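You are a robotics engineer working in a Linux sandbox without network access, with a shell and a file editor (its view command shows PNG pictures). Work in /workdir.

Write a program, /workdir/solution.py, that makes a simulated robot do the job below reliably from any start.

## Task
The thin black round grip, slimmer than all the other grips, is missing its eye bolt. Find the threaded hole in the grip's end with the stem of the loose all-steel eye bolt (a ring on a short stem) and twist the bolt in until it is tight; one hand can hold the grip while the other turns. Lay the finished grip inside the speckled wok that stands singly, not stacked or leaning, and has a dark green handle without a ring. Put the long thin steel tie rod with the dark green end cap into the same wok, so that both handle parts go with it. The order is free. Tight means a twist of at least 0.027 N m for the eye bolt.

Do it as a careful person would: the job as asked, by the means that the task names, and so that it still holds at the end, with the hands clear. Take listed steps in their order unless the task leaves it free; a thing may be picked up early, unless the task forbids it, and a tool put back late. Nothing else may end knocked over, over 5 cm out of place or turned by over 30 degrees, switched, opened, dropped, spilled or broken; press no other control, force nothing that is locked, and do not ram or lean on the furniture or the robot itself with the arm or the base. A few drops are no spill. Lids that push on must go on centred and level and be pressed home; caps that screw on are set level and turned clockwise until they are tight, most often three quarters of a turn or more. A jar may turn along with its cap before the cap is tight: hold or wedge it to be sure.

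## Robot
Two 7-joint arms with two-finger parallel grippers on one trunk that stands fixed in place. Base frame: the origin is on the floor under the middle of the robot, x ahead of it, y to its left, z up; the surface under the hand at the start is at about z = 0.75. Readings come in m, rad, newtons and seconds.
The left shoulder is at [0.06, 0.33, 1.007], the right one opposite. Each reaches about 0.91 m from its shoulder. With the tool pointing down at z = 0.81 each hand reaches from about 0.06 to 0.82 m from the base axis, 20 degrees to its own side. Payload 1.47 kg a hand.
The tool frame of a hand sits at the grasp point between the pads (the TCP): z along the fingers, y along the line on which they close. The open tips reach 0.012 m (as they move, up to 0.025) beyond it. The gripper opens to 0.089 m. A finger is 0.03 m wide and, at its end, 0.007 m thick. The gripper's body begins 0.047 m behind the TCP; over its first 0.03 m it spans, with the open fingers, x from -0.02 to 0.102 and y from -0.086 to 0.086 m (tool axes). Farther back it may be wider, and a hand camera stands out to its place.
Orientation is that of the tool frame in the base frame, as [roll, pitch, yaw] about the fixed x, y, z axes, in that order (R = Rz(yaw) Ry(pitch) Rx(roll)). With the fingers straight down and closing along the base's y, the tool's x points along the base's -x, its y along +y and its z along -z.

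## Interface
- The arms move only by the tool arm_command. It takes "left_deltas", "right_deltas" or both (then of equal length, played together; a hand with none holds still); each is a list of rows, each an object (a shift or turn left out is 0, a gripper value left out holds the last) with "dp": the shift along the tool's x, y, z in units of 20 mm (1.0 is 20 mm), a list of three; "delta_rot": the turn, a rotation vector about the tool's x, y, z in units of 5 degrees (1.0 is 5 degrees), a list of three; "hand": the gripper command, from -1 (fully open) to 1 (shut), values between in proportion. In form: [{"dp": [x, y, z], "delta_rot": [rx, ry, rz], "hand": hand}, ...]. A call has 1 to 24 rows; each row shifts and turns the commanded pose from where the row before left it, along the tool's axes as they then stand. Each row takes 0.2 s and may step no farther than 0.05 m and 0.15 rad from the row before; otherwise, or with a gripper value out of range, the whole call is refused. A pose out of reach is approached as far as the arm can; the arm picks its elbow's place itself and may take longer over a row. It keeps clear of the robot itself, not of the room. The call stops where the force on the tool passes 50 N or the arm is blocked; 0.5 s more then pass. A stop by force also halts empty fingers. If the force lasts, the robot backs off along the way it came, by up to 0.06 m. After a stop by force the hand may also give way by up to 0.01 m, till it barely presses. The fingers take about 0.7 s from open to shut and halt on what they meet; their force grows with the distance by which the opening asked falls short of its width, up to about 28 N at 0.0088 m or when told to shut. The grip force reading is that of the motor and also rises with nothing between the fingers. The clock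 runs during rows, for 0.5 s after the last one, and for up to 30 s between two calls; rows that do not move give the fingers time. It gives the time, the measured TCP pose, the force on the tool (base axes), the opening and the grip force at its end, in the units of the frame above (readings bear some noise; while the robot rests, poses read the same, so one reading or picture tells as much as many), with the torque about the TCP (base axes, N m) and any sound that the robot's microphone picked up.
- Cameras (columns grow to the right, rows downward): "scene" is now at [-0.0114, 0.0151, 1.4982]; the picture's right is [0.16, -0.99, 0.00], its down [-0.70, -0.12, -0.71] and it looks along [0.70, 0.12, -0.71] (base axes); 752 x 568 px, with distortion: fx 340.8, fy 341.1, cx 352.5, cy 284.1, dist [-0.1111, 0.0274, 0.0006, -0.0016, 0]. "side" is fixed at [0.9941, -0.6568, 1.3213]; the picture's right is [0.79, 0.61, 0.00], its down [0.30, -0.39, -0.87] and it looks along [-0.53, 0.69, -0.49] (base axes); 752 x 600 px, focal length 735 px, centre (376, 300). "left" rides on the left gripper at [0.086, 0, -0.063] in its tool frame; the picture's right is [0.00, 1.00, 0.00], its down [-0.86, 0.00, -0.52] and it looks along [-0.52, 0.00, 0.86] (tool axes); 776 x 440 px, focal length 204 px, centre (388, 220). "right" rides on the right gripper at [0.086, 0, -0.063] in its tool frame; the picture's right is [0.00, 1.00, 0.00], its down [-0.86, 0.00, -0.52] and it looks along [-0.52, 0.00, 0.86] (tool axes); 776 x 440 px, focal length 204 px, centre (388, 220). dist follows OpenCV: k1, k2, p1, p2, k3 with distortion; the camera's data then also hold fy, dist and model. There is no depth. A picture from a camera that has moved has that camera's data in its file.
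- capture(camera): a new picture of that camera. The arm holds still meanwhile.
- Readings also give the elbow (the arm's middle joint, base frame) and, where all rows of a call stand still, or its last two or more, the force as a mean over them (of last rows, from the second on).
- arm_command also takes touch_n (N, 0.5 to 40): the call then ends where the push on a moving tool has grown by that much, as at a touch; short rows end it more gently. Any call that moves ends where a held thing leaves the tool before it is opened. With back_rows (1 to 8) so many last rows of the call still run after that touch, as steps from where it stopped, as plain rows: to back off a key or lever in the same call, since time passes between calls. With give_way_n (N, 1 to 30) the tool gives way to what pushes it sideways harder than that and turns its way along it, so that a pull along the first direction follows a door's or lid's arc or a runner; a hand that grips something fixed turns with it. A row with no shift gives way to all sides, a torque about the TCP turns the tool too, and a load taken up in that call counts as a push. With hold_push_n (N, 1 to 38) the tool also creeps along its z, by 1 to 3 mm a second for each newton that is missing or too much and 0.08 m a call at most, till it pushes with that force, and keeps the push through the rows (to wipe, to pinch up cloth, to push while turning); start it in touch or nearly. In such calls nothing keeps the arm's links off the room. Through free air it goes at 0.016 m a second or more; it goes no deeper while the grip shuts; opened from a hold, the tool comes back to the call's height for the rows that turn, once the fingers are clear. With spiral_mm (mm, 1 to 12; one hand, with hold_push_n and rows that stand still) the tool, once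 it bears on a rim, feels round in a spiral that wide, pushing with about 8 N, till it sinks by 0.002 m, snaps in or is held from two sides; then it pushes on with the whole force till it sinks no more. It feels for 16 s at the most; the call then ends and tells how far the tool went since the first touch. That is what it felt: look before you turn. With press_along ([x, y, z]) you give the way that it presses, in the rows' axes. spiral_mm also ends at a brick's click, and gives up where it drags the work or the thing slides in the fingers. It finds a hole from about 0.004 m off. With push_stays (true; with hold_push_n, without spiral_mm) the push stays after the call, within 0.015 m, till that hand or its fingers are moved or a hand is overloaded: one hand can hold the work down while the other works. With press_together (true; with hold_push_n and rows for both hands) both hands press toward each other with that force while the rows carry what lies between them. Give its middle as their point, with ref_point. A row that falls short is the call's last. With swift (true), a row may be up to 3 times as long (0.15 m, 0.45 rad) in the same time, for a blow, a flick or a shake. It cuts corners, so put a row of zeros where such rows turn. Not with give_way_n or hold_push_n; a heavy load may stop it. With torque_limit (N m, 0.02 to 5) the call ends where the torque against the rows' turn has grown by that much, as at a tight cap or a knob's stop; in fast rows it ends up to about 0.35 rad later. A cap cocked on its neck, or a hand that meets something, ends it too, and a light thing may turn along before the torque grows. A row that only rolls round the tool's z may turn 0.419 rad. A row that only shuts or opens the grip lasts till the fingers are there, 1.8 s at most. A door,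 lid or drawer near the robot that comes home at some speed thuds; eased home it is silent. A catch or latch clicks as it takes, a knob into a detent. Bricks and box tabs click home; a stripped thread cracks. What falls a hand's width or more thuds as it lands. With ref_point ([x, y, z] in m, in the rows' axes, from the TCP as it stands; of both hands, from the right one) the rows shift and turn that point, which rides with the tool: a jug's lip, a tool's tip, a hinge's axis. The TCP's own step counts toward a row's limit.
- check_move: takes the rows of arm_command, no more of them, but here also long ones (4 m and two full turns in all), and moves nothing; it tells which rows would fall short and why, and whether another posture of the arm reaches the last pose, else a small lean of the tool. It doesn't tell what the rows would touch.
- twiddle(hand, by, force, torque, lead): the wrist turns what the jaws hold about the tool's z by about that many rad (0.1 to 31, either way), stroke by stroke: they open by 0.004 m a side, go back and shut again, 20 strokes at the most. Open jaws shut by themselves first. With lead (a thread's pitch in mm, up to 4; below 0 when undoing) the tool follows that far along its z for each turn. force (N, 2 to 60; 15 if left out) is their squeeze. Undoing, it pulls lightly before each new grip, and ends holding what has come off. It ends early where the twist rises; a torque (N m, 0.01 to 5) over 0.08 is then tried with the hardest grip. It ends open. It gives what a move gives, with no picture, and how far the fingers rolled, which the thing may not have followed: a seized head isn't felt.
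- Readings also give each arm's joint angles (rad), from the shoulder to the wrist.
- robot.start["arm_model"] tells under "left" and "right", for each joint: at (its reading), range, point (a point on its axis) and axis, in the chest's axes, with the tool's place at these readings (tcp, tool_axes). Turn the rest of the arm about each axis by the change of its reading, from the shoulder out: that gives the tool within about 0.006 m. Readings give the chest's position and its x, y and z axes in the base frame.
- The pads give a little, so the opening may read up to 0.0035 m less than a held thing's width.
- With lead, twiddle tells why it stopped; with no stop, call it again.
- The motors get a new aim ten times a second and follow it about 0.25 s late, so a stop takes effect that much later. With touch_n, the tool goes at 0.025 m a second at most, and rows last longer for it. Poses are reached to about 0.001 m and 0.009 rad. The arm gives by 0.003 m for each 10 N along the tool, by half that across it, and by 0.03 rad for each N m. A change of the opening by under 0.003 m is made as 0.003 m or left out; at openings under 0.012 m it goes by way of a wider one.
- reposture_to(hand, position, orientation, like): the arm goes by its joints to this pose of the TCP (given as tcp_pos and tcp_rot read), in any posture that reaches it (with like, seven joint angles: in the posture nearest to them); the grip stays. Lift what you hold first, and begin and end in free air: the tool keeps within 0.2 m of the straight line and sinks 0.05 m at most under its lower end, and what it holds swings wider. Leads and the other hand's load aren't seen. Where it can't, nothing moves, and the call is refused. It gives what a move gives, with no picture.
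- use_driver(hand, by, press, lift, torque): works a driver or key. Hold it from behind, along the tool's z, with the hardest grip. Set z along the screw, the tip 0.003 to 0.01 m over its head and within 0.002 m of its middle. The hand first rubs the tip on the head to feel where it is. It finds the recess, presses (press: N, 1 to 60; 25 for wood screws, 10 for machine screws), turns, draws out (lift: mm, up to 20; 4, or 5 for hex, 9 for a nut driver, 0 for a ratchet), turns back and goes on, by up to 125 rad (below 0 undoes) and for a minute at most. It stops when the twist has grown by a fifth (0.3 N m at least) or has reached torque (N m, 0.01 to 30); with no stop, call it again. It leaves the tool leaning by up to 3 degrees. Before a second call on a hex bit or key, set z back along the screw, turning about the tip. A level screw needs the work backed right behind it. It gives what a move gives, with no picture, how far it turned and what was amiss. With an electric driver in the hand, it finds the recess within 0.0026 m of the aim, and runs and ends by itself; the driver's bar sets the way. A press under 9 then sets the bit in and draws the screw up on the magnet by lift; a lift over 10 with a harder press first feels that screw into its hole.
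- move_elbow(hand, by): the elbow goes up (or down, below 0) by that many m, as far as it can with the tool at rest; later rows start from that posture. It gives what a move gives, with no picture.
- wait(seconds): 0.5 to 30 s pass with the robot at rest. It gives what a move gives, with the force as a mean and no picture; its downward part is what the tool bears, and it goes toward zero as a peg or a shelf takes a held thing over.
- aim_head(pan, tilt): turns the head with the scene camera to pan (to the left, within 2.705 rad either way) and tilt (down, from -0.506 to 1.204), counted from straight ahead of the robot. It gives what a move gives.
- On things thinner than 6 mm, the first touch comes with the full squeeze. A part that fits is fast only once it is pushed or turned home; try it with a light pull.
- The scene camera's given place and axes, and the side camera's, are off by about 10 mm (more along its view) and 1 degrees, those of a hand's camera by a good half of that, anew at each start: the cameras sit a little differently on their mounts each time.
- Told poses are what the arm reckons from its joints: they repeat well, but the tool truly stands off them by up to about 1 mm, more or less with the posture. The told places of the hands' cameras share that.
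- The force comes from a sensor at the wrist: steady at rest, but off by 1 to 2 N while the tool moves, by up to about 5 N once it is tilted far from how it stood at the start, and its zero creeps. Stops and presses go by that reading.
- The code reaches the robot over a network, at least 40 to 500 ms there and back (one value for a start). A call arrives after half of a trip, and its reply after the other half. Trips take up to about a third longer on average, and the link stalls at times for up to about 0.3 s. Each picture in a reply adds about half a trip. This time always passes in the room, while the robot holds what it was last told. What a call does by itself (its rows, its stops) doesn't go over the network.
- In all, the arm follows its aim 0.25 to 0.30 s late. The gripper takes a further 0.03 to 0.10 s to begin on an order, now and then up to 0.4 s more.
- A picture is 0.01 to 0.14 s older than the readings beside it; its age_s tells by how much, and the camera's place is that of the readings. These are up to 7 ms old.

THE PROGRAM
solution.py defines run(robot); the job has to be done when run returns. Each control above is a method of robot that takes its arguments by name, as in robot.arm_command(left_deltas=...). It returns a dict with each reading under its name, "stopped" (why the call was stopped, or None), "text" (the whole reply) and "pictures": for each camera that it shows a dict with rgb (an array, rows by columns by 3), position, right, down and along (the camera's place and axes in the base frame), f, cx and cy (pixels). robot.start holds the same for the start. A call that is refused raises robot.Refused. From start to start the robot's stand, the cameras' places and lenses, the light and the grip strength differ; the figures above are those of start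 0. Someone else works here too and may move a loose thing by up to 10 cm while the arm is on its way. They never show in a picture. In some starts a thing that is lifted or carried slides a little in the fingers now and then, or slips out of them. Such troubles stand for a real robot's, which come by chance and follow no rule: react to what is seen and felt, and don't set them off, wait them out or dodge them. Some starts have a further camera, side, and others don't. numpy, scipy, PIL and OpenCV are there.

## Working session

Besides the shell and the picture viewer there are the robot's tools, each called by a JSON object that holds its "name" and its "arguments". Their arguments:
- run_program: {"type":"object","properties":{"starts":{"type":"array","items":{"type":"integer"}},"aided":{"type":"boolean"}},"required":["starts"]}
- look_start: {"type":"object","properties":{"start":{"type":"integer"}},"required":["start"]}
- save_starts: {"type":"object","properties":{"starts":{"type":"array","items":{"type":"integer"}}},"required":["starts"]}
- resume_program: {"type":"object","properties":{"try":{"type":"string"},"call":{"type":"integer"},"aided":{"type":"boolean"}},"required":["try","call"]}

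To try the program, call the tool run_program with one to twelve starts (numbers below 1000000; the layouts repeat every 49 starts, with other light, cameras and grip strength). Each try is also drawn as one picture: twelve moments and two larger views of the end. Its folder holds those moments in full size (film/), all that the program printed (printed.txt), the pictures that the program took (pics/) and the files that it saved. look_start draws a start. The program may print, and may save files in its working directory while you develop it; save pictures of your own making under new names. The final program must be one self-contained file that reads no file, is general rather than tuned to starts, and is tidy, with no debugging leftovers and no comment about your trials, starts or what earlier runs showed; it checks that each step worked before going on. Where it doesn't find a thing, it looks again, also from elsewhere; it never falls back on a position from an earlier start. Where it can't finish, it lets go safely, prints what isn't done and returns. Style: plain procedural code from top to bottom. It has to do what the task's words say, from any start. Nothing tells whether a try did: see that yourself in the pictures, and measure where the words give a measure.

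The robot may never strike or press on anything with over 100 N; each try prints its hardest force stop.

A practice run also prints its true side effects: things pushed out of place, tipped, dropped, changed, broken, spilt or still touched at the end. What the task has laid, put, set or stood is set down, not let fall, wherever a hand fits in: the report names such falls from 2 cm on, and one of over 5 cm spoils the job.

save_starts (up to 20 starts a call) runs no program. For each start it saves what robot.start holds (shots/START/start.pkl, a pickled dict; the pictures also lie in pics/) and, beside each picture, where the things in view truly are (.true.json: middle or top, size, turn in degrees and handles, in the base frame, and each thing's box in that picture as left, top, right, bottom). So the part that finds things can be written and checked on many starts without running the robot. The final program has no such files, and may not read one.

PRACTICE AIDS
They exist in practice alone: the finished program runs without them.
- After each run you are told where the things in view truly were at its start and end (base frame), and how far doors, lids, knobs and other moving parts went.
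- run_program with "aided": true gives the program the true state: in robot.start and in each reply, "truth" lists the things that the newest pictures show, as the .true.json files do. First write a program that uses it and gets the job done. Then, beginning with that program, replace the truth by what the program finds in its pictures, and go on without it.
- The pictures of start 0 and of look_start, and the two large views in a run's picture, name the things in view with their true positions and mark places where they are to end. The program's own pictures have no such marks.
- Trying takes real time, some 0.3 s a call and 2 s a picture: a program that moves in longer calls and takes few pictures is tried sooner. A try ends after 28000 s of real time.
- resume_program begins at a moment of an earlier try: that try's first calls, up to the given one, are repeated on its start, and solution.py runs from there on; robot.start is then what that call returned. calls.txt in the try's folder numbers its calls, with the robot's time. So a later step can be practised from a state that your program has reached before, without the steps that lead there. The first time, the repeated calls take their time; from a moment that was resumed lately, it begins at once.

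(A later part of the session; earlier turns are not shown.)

```bash
cd /workdir; ls runs; for d in runs/01[2-5]*; do echo == $d; grep -E "IN |heard|reach" $d/printed.txt | cut -c1-130; done
```

```text
003_start0
004_start0
005_start0
006_start0
007_start0
008_start0
009_start0
010_start0
011_start0
012_start1
012_start2
012_start3
012_start4
== runs/012_start1
   IN  eye bolt left [ 3.1  0.2 23.2] -90.0 90 0.0288
   IN  eye bolt left [ 2.9  0.1 22.8] -90.0 90 0.0288
   IN  eye bolt left [ 2.9  0.1 23.3] -90.0 90 0.0288
   IN  eye bolt left [ 2.9 -0.2 22.6] -10.0 0 0.0288
   IN  eye bolt left [ 2.2 -0.4 22.6] -10.0 0 0.0288
   IN  eye bolt right [ 1.6 -0.2 39.3] -10.0 2 0.0044
   IN  eye bolt right [ 1.6 -0.4 39.2] -10.0 2 0.0044
   IN  eye bolt right [ 1.6 -0.6 38.6] -10.0 1 0.0044
   IN  eye bolt left [28.3 -0.1 14.4] -10.0 2 0.0048
   IN  eye bolt left [28.2  0.  14.4] -10.0 2 0.0044
   IN  eye bolt right [ 1.6 -0.2 24. ] -10.0 1 0.0044
   IN  eye bolt right [ 1.7  0.5 23.9] -10.0 0 0.0044
   IN  eye bolt right [ 1.3  0.1 24.7] -10.0 0 0.0044
   IN  eye bolt right [ 1.4 -0.4 24.2] -10.0 0 0.0044
   IN  thin round grip left [-29.1  -0.2  15.7] -90.0 90 0.0224
   IN  thin round grip left [-29.2   0.4  15.2] -90.0 90 0.0224
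   IN  thin round grip left [-29.4  -0.3  15.3] -90.0 90 0.022
   IN  thin round grip left [-29.7   0.   15.5] -11.0 0 0.022
   IN  eye bolt right [ 1.3  0.  24.3] -10.0 0 0.0044
   IN  thin round grip left [-29.7   0.3  15.6] -11.0 0 0.022
   IN  eye bolt right [ 2.1  0.1 24.6] -10.0 0 0.0044
   IN  thin round grip left [-29.1   0.5  15.5] -11.0 0 0.022
== runs/012_start2
   IN  eye bolt left [ 3.   0.5 23.1] -90.0 90 0.0288
   IN  eye bolt left [ 2.7  1.  22.8] -90.0 90 0.0288
   IN  eye bolt left [ 2.8  0.8 22.6] -90.0 90 0.0288
   IN  eye bolt left [ 3.4 -0.7 22. ] -10.0 0 0.0288
   IN  eye bolt left [ 2.7 -0.6 22.2] -10.0 0 0.0288
   IN  eye bolt right [ 0.1 -0.8 38.2] -10.0 1 0.0043
   IN  eye bolt right [ 0.1 -0.8 38.1] -10.0 1 0.0043
   IN  eye bolt right [-0.4 -0.4 38.1] -10.0 1 0.0043
   IN  eye bolt left [28.8 -0.3 14.4] -10.0 1 0.0048
   IN  eye bolt left [28.8 -0.3 14.5] -10.0 1 0.0048
   IN  eye bolt right [ 0.   0.  22.8] -10.0 1 0.0043
   IN  eye bolt right [ 0.1 -0.1 22.8] -10.0 0 0.0043
   IN  eye bolt right [-0.3 -0.4 23.4] -10.0 0 0.0043
   IN  eye bolt right [-0.2  0.2 23. ] -10.0 0 0.0043
   IN  thin round grip left [-29.1   0.9  14.3] -90.0 90 0.0221
   IN  thin round grip left [-29.1   0.8  14.1] -90.0 90 0.0221
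   IN  thin round grip left [-28.6   0.5  14.2] -90.0 90 0.0221
   IN  thin round grip left [-28.7  -0.1  13.7] -11.0 0 0.0221
   IN  eye bolt right [ 0.3 -0.4 22.8] -10.0 0 0.0043
   IN  thin round grip left [-28.2  -0.4  13.8] -11.0 0 0.0221
   IN  eye bolt right [ 0.1  0.  22.8] -10.0 0 0.0043
   IN  thin round grip left [-28.4  -0.4  14.1] -11.0 0 0.0221
== runs/012_start3
   IN  eye bolt left [ 2.8  0.2 22.8] -90.0 90 0.0288
   IN  eye bolt left [ 2.9  0.3 23. ] -90.0 90 0.0288
   IN  eye bolt left [ 2.2 -0.  22.9] -90.0 90 0.0288
   IN  eye bolt left [ 3.3 -0.8 22.3] -10.0 0 0.0288
   IN  eye bolt left [ 3.1 -1.2 22.2] -10.0 0 0.0288
   IN  eye bolt right [ 0.3  0.3 38.5] -10.0 1 0.0044
   IN  eye bolt right [ 0.3  0.3 38.5] -10.0 1 0.0044
   IN  eye bolt right [ 0.1 -0.6 38.5] -10.0 1 0.0044
   IN  eye bolt left [29.1 -0.7 14.3] -10.0 1 0.0048
   IN  eye bolt left [28.1 -0.7 14.3] -10.0 1 0.0044
   IN  eye bolt right [-0.3 -0.2 24.7] -10.0 0 0.0044
   IN  eye bolt right [-0.3 -0.2 24.7] -10.0 0 0.0044
   IN  eye bolt right [ 0.2  0.5 24. ] -10.0 0 0.0044
   IN  eye bolt right [-0.2 -1.  23.9] -10.0 0 0.0044
   IN  thin round grip left [-30.5  -0.1  15.3] -90.0 90 0.022
   IN  thin round grip left [-30.6   0.5  15.6] -90.0 90 0.022
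   IN  thin round grip left [-31.   -0.2  14.6] -90.0 90 0.022
   IN  thin round grip left [-30.1  -0.3  14.7] -10.0 0 0.022
   IN  eye bolt right [-0.8  0.  24.1] -10.0 0 0.0044
   IN  thin round grip left [-29.7  -1.2  14. ] -10.0 0 0.022
   IN  eye bolt right [-0.8  0.1 24.4] -10.0 0 0.0044
   IN  thin round grip left [-29.7  -1.2  14.1] -10.0 0 0.022
== runs/012_start4
   IN  eye bolt left [ 3.2 -0.8 23.1] -90.0 90 0.0288
   IN  eye bolt left [ 2.9 -1.1 22.4] -90.0 90 0.0288
   IN  eye bolt left [ 2.6 -0.8 22.2] -90.0 90 0.0288
     ['heard: thud']
   IN  eye bolt left [ -8.7  77.9 143.4] 86.0 90 0.0
```

```bash
cd /workdir && ls && ls dev runs && cat dev/lib1.py && cat dev/e10.py
```

```text
dev
pics
runs
shots
solution.py
start0
summ.py
view
dev:
e1.py
e10.py
e2.py
e3.py
e4.py
e5.py
e6.py
e7.py
e8.py
e9.py
kin.py
lib0.py
lib1.py
mont.py

runs:
003_start0
004_start0
005_start0
006_start0
007_start0
008_start0
009_start0
010_start0
011_start0
012_start1
012_start2
012_start3
012_start4
import pickle, time
import numpy as np, cv2
from scipy.spatial.transform import Rotation as Ro
np.set_printoptions(precision=4, suppress=True, linewidth=200)
S = {}
AIM = {}
LOG = []
def keep(r, tag=''):
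    S['r'] = r
    LOG.append((tag, {k: v for k, v in r.items() if k != 'pictures'}, r.get('pictures', {})))
    return r
def begin(robot):
    S['robot'] = robot; keep(robot.start, 'start')
    for h in ('left', 'right'): AIM[h] = pose(h)
def dump():
    pickle.dump(LOG, open('log.pkl', 'wb'))
def pose(h):
    r = S['r']
    return np.array(r[h + '_tcp_pos']), Ro.from_euler('xyz', r[h + '_tcp_rot']).as_matrix()
def down(yaw):
    c, s = np.cos(yaw), np.sin(yaw)
    return np.array([[c, s, 0], [s, -c, 0], [0, 0, -1.0]])
def level(az):
    z = np.array([np.cos(az), np.sin(az), 0]); x = np.array([0, 0, 1.0])
    return np.c_[x, np.cross(z, x), z]
def rz(a): return Ro.from_rotvec([0, 0, a]).as_matrix()
def rows_to(p0, R0, p1, R1, step=0.03, turn=0.12, n=None):
    rv = Ro.from_matrix(R0.T @ R1).as_rotvec()
    if n is None:
        n = max(1, int(np.ceil(np.linalg.norm(p1 - p0) / step)), int(np.ceil(np.linalg.norm(rv) / turn)))
    rows = []
    for k in range(n):
        Rk = R0 @ Ro.from_rotvec(rv * k / n).as_matrix()
        rows.append({'dp': (Rk.T @ (p1 - p0) / n / 0.02).tolist(), 'delta_rot': (rv / n / np.radians(5)).tolist()})
    return rows
def show(h, tag=''):
    r = S['r']; p, R = pose(h)
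    print(tag, h, 't', r['time'], r[h + '_tcp_pos'], 'e', np.round((p - AIM[h][0]) * 1e3, 1), np.round(Ro.from_matrix(R @ AIM[h][1].T).as_rotvec(), 3), 'F', r[h + '_force'], 'T', r[h + '_ft_torque'], 'w', r[h + '_grip_width'], r[h + '_finger_force'], 'q', np.round(r[h + '_joint angles'], 2), r.get('stopped'))
    extra = [l for l in r['text'].split('\n') if not l.startswith(('left_', 'right_', 'time', 'chest', 'head', 'left joints', 'right joints', 'stopped'))]
    if extra: print('    ', extra)
def send(h, rows, tag='', **kw):
    for i in range(0, len(rows), 24):
        r = keep(S['robot'].arm_command(**{h + '_deltas': rows[i:i + 24]}, **kw), tag)
        if r['stopped']: break
    return r
def move(h, p=None, R=None, tag='', step=0.03, turn=0.12, **kw):
    p0, R0 = AIM[h]
    p = p0 if p is None else np.array(p, float); R = R0 if R is None else R
    r = send(h, rows_to(p0, R0, p, R, step, turn), tag, **kw)
    AIM[h] = p, R
    show(h, tag)
    if r['stopped']:
        m = pose(h)
        d = p - p0
        if 'touch_n' in kw: AIM[h] = p0 + d * ((m[0] - p0) @ d) / (d @ d), R
        else: AIM[h] = m
    return r
def jaws(h, w, tag='jaws'):
    r = send(h, [{'hand': float(np.clip(1 - 2 * w / 0.089, -1, 1))}], tag); show(h, tag); return r
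def snap(c, tag=''):
    r = S['robot'].capture(camera=c)
    LOG.append((tag, {k: v for k, v in r.items() if k != 'pictures'}, r.get('pictures', {})))
    S['seen'] = r
    return r['pictures'][c]
def truth(name, r=None):
    t = (r or S.get('seen') or S['robot'].start)['truth']
    t = t['things'] if isinstance(t, dict) else t
    return [x for x in t if x['name'] == name]
def loose_bolt():
    return min(truth('eye bolt'), key=lambda t: t['centre'][0])
def inhand(name, h, tag=''):
    r = S['r']
    if 'truth' not in r: return
    ts = truth(name, r)
    if not ts: print('   IN', name, 'unseen'); return
    t = min(ts, key=lambda t: t['centre'][0]); p, R = pose(h)
    print('   IN', tag, name, h, np.round(R.T @ (np.array(t['centre']) - p) * 1e3, 1), t['yaw'], t['tilt'], r[h + '_grip_width'])
def yaw_move(h, p, yaw, tag=''):
    p0, R0 = AIM[h]; y0 = np.arctan2(R0[1, 0], R0[0, 0]); s = 1 if h == 'left' else -1
    az = lambda p: np.arctan2(p[1] - s * 0.33, p[0] - 0.06)
    q = S['r'][h + '_joint angles'][6] - s * (az(p) - az(p0))
    d = (yaw - y0 + np.pi) % (2 * np.pi) - np.pi
    d = min((d - 2 * np.pi, d, d + 2 * np.pi), key=lambda d: abs(q + s * d))
    n = int(np.ceil(abs(d) / 2.5)) or 1
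    for k in range(1, n + 1):
        move(h, p0 + (np.array(p) - p0) * k / n, down(y0 + d * k / n), tag, step=0.04, turn=0.145)
def run(robot):
    begin(robot)
    try:
        D = down(np.pi); L = level(np.radians(-100)); B = down(np.radians(-10))
        w = np.array(truth('speckled wok')[0]['centre']); P = np.array([w[0] - 0.32, -0.02, 0.89])
        yaw_move('right', [0.38, -0.45, 1.0], np.radians(-10)); snap('right', 'park')
        yaw_move('left', [0.40, 0.0, 1.05], np.pi); snap('left', 'survey')
        for k, (dx, z) in enumerate(((0.03, 0.86), (0.009, 0.80), (0.009, 0.786))):
            b = loose_bolt(); print(b); c = np.array(b['centre']); a = np.radians(b['yaw'] + 90); u = np.array([np.cos(a), np.sin(a), 0])
            if u[0] < 0: u = -u; a += np.pi
            p = c - u * 0.006 + u * dx
            if k == 1: jaws('left', 0.041)
            yaw_move('left', [p[0], p[1], z], a + np.pi); snap('left', 'bolt%d' % k)
        move('left', AIM['left'][0] - [0, 0, 0.02], None, 'touch', step=0.002, touch_n=1.5); snap('left', 'bolt3')
        jaws('left', 0.0); zt = pose('left')[0][2]; inhand('eye bolt', 'left')
        move('left', AIM['left'][0] + [0, 0, 0.03], None, 'lift', step=0.01); inhand('eye bolt', 'left')
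        yaw_move('left', P, np.pi); inhand('eye bolt', 'left')
        move('left', P, L, 'level'); snap('left', 'level'); inhand('eye bolt', 'left')
        if S['r']['left_grip_width'] < 0.02: return
        pa, Ra = AIM['left']
        ringp = pa + Ra @ [0.009, 0, 0.0225]
        yaw_move('right', ringp + [0, -0.06, 0.09], np.radians(-10)); snap('right', 'open')
        jaws('right', 0.025)
        move('right', ringp + [0, 0, 0.043], B, 'above')
        move('right', ringp + [0, 0, 0.027], B, 'down', step=0.002, touch_n=1.5); inhand('eye bolt', 'left')
        move('right', AIM['right'][0] + [0, 0, 0.001], B, 'up')
        jaws('right', 0.008); jaws('right', 0.0); inhand('eye bolt', 'right')
        jaws('left', 0.04); inhand('eye bolt', 'right')
        move('right', AIM['right'][0] + [0, 0, 0.025] - Ra[:, 2] * 0.008, B, 'up'); inhand('eye bolt', 'right')
        jaws('left', 0.0); inhand('eye bolt', 'left')
        jaws('right', 0.02); inhand('eye bolt', 'left'); snap('left', 'stem')
        move('right', AIM['right'][0] + [0, 0, -0.014], B, 'deeper')
        jaws('right', 0.008); jaws('right', 0.0); inhand('eye bolt', 'right')
        jaws('left', 0.089); inhand('eye bolt', 'right')
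        pb = AIM['right'][0].copy()
        move('right', pb + [0, 0, 0.04], B, 'up'); snap('left', 'inB'); inhand('eye bolt', 'right')
        move('right', [0.38, -0.45, 1.0], None, 'away', step=0.04); inhand('eye bolt', 'right')
        move('left', [0.40, -0.04, 0.95], D, 'down', turn=0.145); snap('left', 'grip0')
        for k in range(3):
            g = truth('thin round grip')[0]; print(g)
            c = np.array(g['centre']); a = np.radians(g['yaw'] + 90); u = np.array([np.cos(a), np.sin(a), 0])
            if u[0] < 0: u = -u; a += np.pi
            p = c - u * [-0.01, 0.030, 0.030][k]
            if k == 1: jaws('left', 0.05)
            yaw_move('left', [p[0], p[1], [0.88, 0.81, 0.777][k]], a + np.pi); snap('left', 'grip%d' % (k + 1))
        jaws('left', 0.0); inhand('thin round grip', 'left')
        move('left', AIM['left'][0] + [0, 0, 0.04], None, 'lift', step=0.01); inhand('thin round grip', 'left')
        yaw_move('left', P, np.pi); inhand('thin round grip', 'left')
        move('left', P, L, 'level'); snap('left', 'upright'); inhand('thin round grip', 'left')
        if S['r']['left_grip_width'] < 0.015: return
        pb = pb + Ra[:, 2] * 0.0015
        move('right', pb + [0, -0.06, 0.09], B, 'above', step=0.04); snap('right', 'side')
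        move('right', pb + [0, 0, 0.055], B, 'above'); snap('left', 'pre'); snap('right', 'pre'); inhand('eye bolt', 'right'); inhand('thin round grip', 'left')
        print(loose_bolt(), truth('thin round grip'))
        move('right', pb + [0, 0, 0.025], B, 'touch', step=0.002, touch_n=2); snap('left', 'touch'); inhand('eye bolt', 'right'); inhand('thin round grip', 'left')
        print(loose_bolt(), truth('thin round grip'))
    finally:
        dump()
```

```bash
cd /workdir && cat dev/mont.py dev/kin.py && ls shots/0 shots/0/pics && cat shots/0/pics/*scene.true.json | head -c 6000
```

```text
import sys,cv2,numpy as np,glob
# usage: mont.py out cols scale files...
out,cols,sc=sys.argv[1],int(sys.argv[2]),float(sys.argv[3])
ims=[]
for f in sys.argv[4:]:
    crop=None
    if '@' in f: f,c=f.split('@');crop=list(map(int,c.split(',')))
    i=cv2.imread(f)
    if crop:i=i[crop[1]:crop[3],crop[0]:crop[2]]
    i=cv2.resize(i,None,fx=sc,fy=sc,interpolation=cv2.INTER_CUBIC if sc>1 else cv2.INTER_AREA)
    cv2.putText(i,f.split('/')[-1][:-4],(3,14),0,.5,(0,0,255),1);ims.append(i)
H=max(i.shape[0] for i in ims);W=max(i.shape[1] for i in ims)
ims=[cv2.copyMakeBorder(i,0,H-i.shape[0],0,W-i.shape[1],0) for i in ims]
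while len(ims)%cols:ims.append(np.zeros_like(ims[0]))
cv2.imwrite(out,np.vstack([np.hstack(ims[k:k+cols]) for k in range(0,len(ims),cols)]))
import pickle,numpy as np
from scipy.spatial.transform import Rotation as Ro
from scipy.optimize import least_squares
np.set_printoptions(precision=3,suppress=True,linewidth=200)
st=pickle.load(open('/workdir/shots/0/start.pkl','rb'))
C=np.array(st['chest position'])
def fk(h,q):
    m=st['arm_model'][h];R=np.eye(3);t=np.zeros(3);pts=[]
    for a,p,ax,qq in zip(m['at'],m['point'],m['axis'],q):
        p=np.array(p);pts.append(R@p+t+C)
        Rj=Ro.from_rotvec(np.array(ax)/np.linalg.norm(ax)*(qq-a)).as_matrix()
        t=t+R@(p-Rj@p);R=R@Rj
    return R@np.array(m['tcp'])+t+C,R@np.array(m['tool_axes']).T,np.array(pts)
def ik(h,p,R,q0,w=1e-3):
    m=st['arm_model'][h];lo,hi=np.array(m['range']).T
    def f(q):
        a,B,_=fk(h,q);return np.r_[a-p,0.2*Ro.from_matrix(R.T@B).as_rotvec(),w*(q-q0)]
    s=least_squares(f,np.clip(q0,lo+.01,hi-.01),bounds=(lo,hi));return s.x,np.linalg.norm(s.fun[:6])
if __name__=='__main__':
    print(fk('left',[0.99, 0.342, -0.176, 1.957, 0.079, 0.85, -2.37]))
    rng=np.random.default_rng(0)
    for az in(-90,-70,-45):
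        z=np.array([np.cos(np.radians(az)),np.sin(np.radians(az)),0]);x=np.array([0,0,1.]);R=np.c_[x,np.cross(z,x),z]
        print('az',az)
        for k in range(8):
            q0=np.array([0.9,0,0,1.8,0,1,0])+rng.normal(size=7)*[.5,.3,.5,.3,2,1,2]
            q,e=ik('left',np.array([0.42,-0.04,0.89]),R,q0)
            if e<1e-3:print(q,fk('left',q)[2][[3,4]].ravel())
shots/0:
pics
start.pkl

shots/0/pics:
000_left.json
000_left.png
000_left.true.json
000_right.json
000_right.png
000_right.true.json
000_scene.json
000_scene.png
000_scene.true.json
000_side.json
000_side.png
000_side.true.json
{"time_s": 0.0, "things": [{"name": "thin round grip", "centre": [0.356, -0.155, 0.761], "size": [0.022, 0.022, 0.148], "yaw": -90.0, "tilt": 90, "foot_top_z": [0.75, 0.772], "box": [446, 375, 459, 438]}, {"name": "wok", "top": [0.737, 0.048, 0.753], "size": [0.15, 0.15], "yaw": -75.0}, {"name": "handle tie rod", "centre": [0.442, 0.063, 0.764], "size": [0.031, 0.006, 0.146], "yaw": -90.0, "tilt": 89, "foot_top_z": [0.757, 0.77], "box": [354, 336, 369, 385]}, {"name": "speckled wok", "centre": [0.737, 0.048, 0.794], "size": [0.318, 0.318, 0.088], "yaw": -75.0, "tilt": 0, "foot_top_z": [0.75, 0.838], "box": [331, 228, 439, 306]}, {"name": "tie rod end cap", "centre": [0.415, 0.063, 0.764], "moves": "slides", "axis": [1.0, 0.0, -0.02], "now": 0.0002, "shut_open": [0.0, 0.08], "box": [355, 361, 369, 377]}, {"name": "eye bolt", "centre": [0.419, -0.06, 0.752], "size": [0.031, 0.006, 0.043], "yaw": -90.0, "tilt": 90, "foot_top_z": [0.749, 0.755], "box": [406, 369, 418, 385]}, {"name": "eye bolt", "centre": [0.638, -0.288, 0.796], "size": [0.031, 0.006, 0.043], "yaw": -90.0, "tilt": 90, "foot_top_z": [0.793, 0.799], "box": [496, 307, 507, 316]}, {"name": "eye bolt", "centre": [0.651, -0.239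, 0.77], "size": [0.031, 0.006, 0.043], "yaw": -90.0, "tilt": 90, "foot_top_z": [0.767, 0.773], "box": [475, 309, 485, 316]}, {"name": "eye bolt", "centre": [0.639, -0.338, 0.77], "size": [0.031, 0.006, 0.043], "yaw": -90.0, "tilt": 90, "foot_top_z": [0.767, 0.773], "box": [510, 314, 521, 322]}, {"name": "eye bolt", "centre": [0.657, -0.305, 0.77], "size": [0.031, 0.006, 0.043], "yaw": -90.0, "tilt": 90, "foot_top_z": [0.767, 0.773]}, {"name": "thick round grip", "centre": [0.723, -0.288, 0.796], "size": [0.032, 0.032, 0.148], "yaw": -90.0, "tilt": 90, "foot_top_z": [0.78, 0.812], "box": [489, 269, 506, 311]}, {"name": "patterned rag", "centre": [0.681, -0.122, 0.752], "corners": [[0.745, -0.099, 0.755], [0.617, -0.091, 0.751], [0.618, -0.146, 0.751], [0.745, -0.154, 0.751]], "top_z": 0.755, "own_corners": [[0.613, -0.136, 0.755], [0.62, -0.1, 0.753], [0.744, -0.109, 0.753], [0.738, -0.145, 0.755]], "lies_open": 0.41, "box": [427, 285, 448, 320]}, {"name": "wok handle", "centre": [0.747, -0.23, 0.793], "size": [0.189, 0.047, 0.06], "yaw": -175.0, "tilt": 6, "foot_top_z": [0.752, 0.833], "handles": [[0.755, -0.229, 0.809]], "box": [467, 256, 489, 310]}, {"name": "wok handle", "centre": [0.673, 0.279, 0.811], "size": [0.189, 0.047, 0.061], "yaw": -74.0, "tilt": 12, "foot_top_z": [0.761, 0.861], "handles": [[0.67, 0.289, 0.826]], "box": [275, 267, 322, 276]}, {"name": "eyeless round grip", "centre": [0.72, -0.272, 0.77], "size": [0.032, 0.032, 0.15], "yaw": -90.0, "tilt": 90, "foot_top_z": [0.754, 0.786], "box": [483, 275, 498, 316]}]}
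```

View /workdir/start0/pics/000_scene.png

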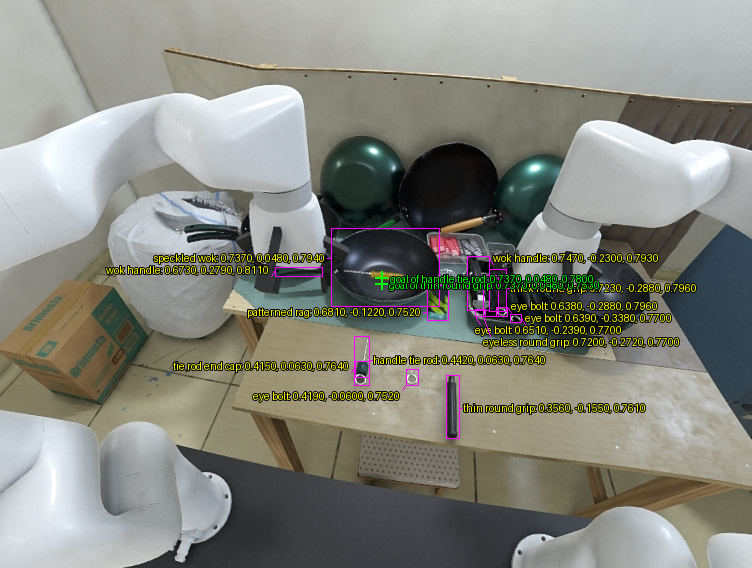

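```bash
cd /workdir && ls runs/012_start1 runs/012_start1/pics && python3 - <<'E'
import pickle,numpy as np
L=pickle.load(open('runs/012_start1/log.pkl','rb'))
for t,r,p in L:
    if p: print(t,list(p),{k:(np.round(v,3).tolist() if k!='rgb' else v.shape) for k,v in list(p.values())[0].items() if k in('position','along','rgb','age_s')})
print(list(L[0][2]['left'].keys()),list(L[0][2]['scene'].keys()))
E
```

```text
runs/012_start1:
calls.txt
film
film.png
log.pkl
pics
printed.txt
solution.py

runs/012_start1/pics:
000_left.json
000_left.png
000_right.json
000_right.png
000_scene.json
000_scene.png
000_side.json
000_side.png
004_right.json
004_right.png
006_left.json
006_left.png
008_left.json
008_left.png
012_left.json
012_left.png
015_left.json
015_left.png
017_left.json
017_left.png
024_left.json
024_left.png
026_right.json
026_right.png
040_left.json
040_left.png
047_left.json
047_left.png
051_left.json
051_left.png
054_left.json
054_left.png
057_left.json
057_left.png
060_left.json
060_left.png
066_left.json
066_left.png
069_right.json
069_right.png
071_left.json
071_left.png
072_right.json
072_right.png
075_left.json
075_left.png
start ['scene', 'right', 'left', 'side'] {'position': [-0.029, -0.012, 1.476], 'along': [0.49, -0.083, -0.868], 'age_s': 0.114, 'rgb': (568, 752, 3)}
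park ['right'] {'position': [0.465, -0.464, 1.064], 'along': [-0.511, 0.089, -0.855], 'age_s': 0.122, 'rgb': (440, 776, 3)}
survey ['left'] {'position': [0.314, -0.0, 1.113], 'along': [0.518, -0.0, -0.855], 'age_s': 0.122, 'rgb': (440, 776, 3)}
bolt0 ['left'] {'position': [0.307, -0.06, 0.923], 'along': [0.518, -0.001, -0.855], 'age_s': 0.118, 'rgb': (440, 776, 3)}
bolt1 ['left'] {'position': [0.286, -0.06, 0.863], 'along': [0.518, -0.001, -0.855], 'age_s': 0.12, 'rgb': (440, 776, 3)}
bolt2 ['left'] {'position': [0.286, -0.06, 0.85], 'along': [0.518, -0.001, -0.855], 'age_s': 0.112, 'rgb': (440, 776, 3)}
bolt3 ['left'] {'position': [0.285, -0.06, 0.838], 'along': [0.518, -0.001, -0.855], 'age_s': 0.105, 'rgb': (440, 776, 3)}
level ['left'] {'position': [0.378, 0.042, 0.976], 'along': [-0.147, -0.844, -0.515], 'age_s': 0.1, 'rgb': (440, 776, 3)}
open ['right'] {'position': [0.447, -0.117, 1.054], 'along': [-0.511, 0.09, -0.855], 'age_s': 0.103, 'rgb': (440, 776, 3)}
stem ['left'] {'position': [0.378, 0.042, 0.976], 'along': [-0.147, -0.844, -0.516], 'age_s': 0.095, 'rgb': (440, 776, 3)}
inB ['left'] {'position': [0.378, 0.043, 0.976], 'along': [-0.147, -0.845, -0.514], 'age_s': 0.116, 'rgb': (440, 776, 3)}
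grip0 ['left'] {'position': [0.315, -0.04, 1.013], 'along': [0.517, -0.0, -0.856], 'age_s': 0.118, 'rgb': (440, 776, 3)}
grip1 ['left'] {'position': [0.231, -0.155, 0.943], 'along': [0.517, -0.0, -0.856], 'age_s': 0.11, 'rgb': (440, 776, 3)}
grip2 ['left'] {'position': [0.19, -0.155, 0.873], 'along': [0.516, -0.0, -0.856], 'age_s': 0.109, 'rgb': (440, 776, 3)}
grip3 ['left'] {'position': [0.19, -0.155, 0.841], 'along': [0.517, -0.001, -0.856], 'age_s': 0.115, 'rgb': (440, 776, 3)}
upright ['left'] {'position': [0.378, 0.042, 0.976], 'along': [-0.146, -0.843, -0.518], 'age_s': 0.114, 'rgb': (440, 776, 3)}
side ['right'] {'position': [0.448, -0.111, 1.096], 'along': [-0.511, 0.09, -0.855], 'age_s': 0.093, 'rgb': (440, 776, 3)}
pre ['left'] {'position': [0.379, 0.042, 0.976], 'along': [-0.146, -0.843, -0.518], 'age_s': 0.115, 'rgb': (440, 776, 3)}
pre ['right'] {'position': [0.449, -0.051, 1.06], 'along': [-0.512, 0.09, -0.854], 'age_s': 0.093, 'rgb': (440, 776, 3)}
touch ['left'] {'position': [0.379, 0.042, 0.976], 'along': [-0.146, -0.842, -0.519], 'age_s': 0.11, 'rgb': (440, 776, 3)}
['position', 'right', 'down', 'along', 'f', 'cx', 'cy', 'age_s', 'rgb'] ['position', 'right', 'down', 'along', 'f', 'cx', 'cy', 'fy', 'dist', 'model', 'age_s', 'rgb']
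```

```bash
cd /workdir && python3 dev/mont.py view/a.png 2 1 runs/012_start1/pics/006_left.png runs/012_start2/pics/006_left.png runs/012_start3/pics/006_left.png runs/012_start4/pics/006_left.png runs/012_start1/pics/008_left.png runs/012_start1/pics/012_left.png
```

```text
(no output)
```

View /workdir/view/a.png

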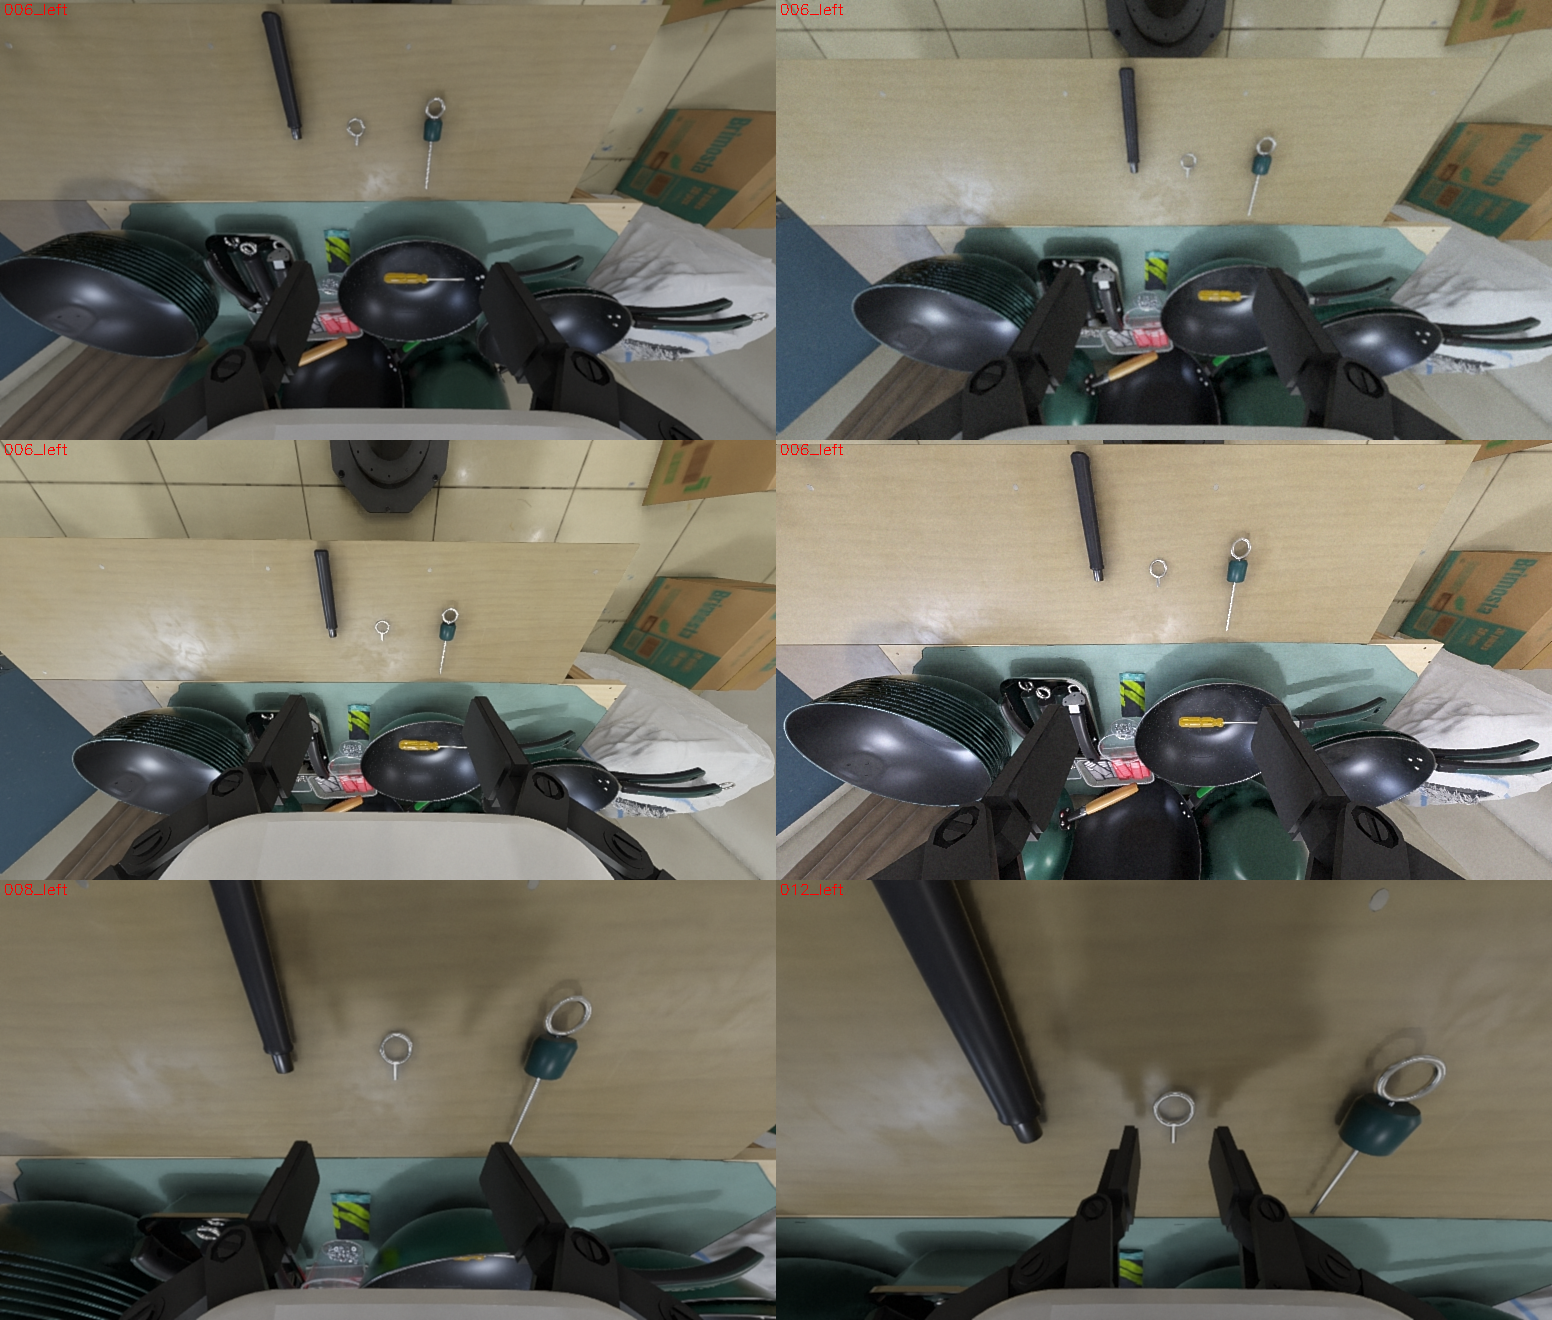

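```bash
cd /workdir && python3 dev/mont.py view/a.png 2 3 runs/012_start1/pics/008_left.png@260,220,540,330 runs/012_start2/pics/008_left.png@260,220,540,330 runs/012_start3/pics/008_left.png@260,220,540,330 runs/012_start4/pics/008_left.png@260,220,540,330 runs/012_start1/pics/015_left.png@260,190,540,300 runs/012_start2/pics/015_left.png@260,190,540,300 runs/012_start3/pics/015_left.png@260,190,540,300 runs/012_start4/pics/015_left.png@260,190,540,300
```

```text
[ WARN:0@0.048] global loadsave.cpp:275 findDecoder imread_('runs/012_start2/pics/008_left.png'): can't open/read file: check file path/integrity
Traceback (most recent call last):
  File "/workdir/dev/mont.py", line 9, in <module>
    if crop:i=i[crop[1]:crop[3],crop[0]:crop[2]]
              ~^^^^^^^^^^^^^^^^^^^^^^^^^^^^^^^^^
TypeError: 'NoneType' object is not subscriptable
```

View /workdir/view/a.png

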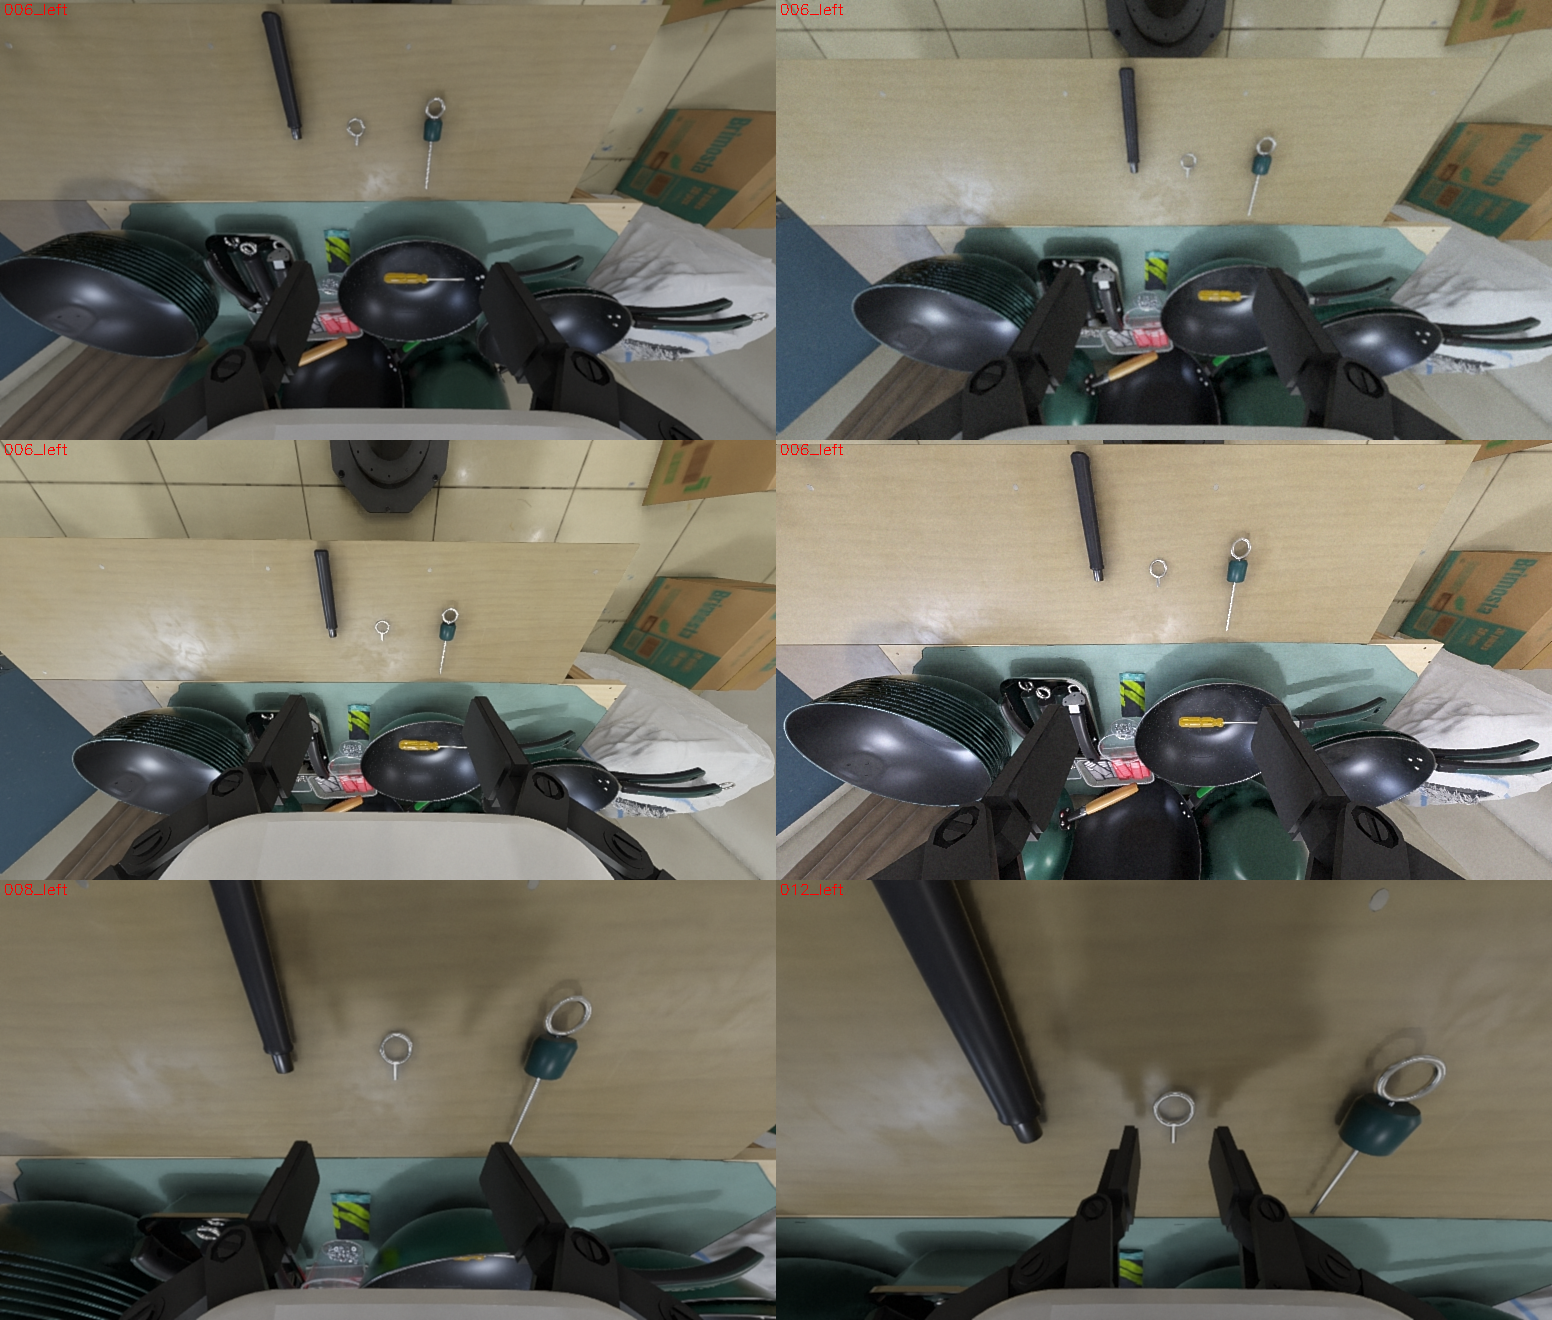

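```bash
cd /workdir && cat > dev/lv.py <<'E'
import sys,cv2,numpy as np,pickle,glob
def load(run): return pickle.load(open(f'/workdir/runs/{run}/log.pkl','rb'))
def pics(L,tag,cam='left'):
    return [(p[cam],r) for t,r,p in L if t==tag and cam in p]
def sheet(ims,cols,out='/workdir/view/a.png'):
    ims=[cv2.cvtColor(i,cv2.COLOR_GRAY2RGB) if i.ndim==2 else i for i in ims]
    H=max(i.shape[0] for i in ims);W=max(i.shape[1] for i in ims)
    ims=[cv2.copyMakeBorder(np.ascontiguousarray(i),0,H-i.shape[0]+2,0,W-i.shape[1]+2,0) for i in ims]
    while len(ims)%cols:ims.append(np.zeros_like(ims[0]))
    cv2.imwrite(out,np.vstack([np.hstack(ims[k:k+cols]) for k in range(0,len(ims),cols)])[:,:,::-1])
def cut(i,crop,sc,label=''):
    if crop:i=i[crop[1]:crop[3],crop[0]:crop[2]]
    i=cv2.resize(i,None,fx=sc,fy=sc,interpolation=cv2.INTER_CUBIC if sc>1 else cv2.INTER_AREA)
    cv2.putText(i,label,(3,14),0,.5,(255,0,0),1);return i
if __name__=='__main__':
    # lv.py cols scale runglob tag:cam[@crop] ...
    cols,sc=int(sys.argv[1]),float(sys.argv[2]);ims=[]
    for run in sorted(sum([glob.glob('/workdir/runs/'+g) for g in sys.argv[3].split(',')],[])):
        run=run.split('/')[-1];L=load(run)
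        for a in sys.argv[4:]:
            crop=None
            if '@' in a:a,c=a.split('@');crop=list(map(int,c.split(',')))
            tag,cam=(a.split(':')+['left'])[:2]
            for p,r in pics(L,tag,cam):ims.append(cut(p['rgb'],crop,sc,run+' '+tag))
    sheet(ims,cols)
E
python3 dev/lv.py 2 3 '012*' bolt0@260,220,540,320 bolt2@260,200,540,300
```

```text
(no output)
```

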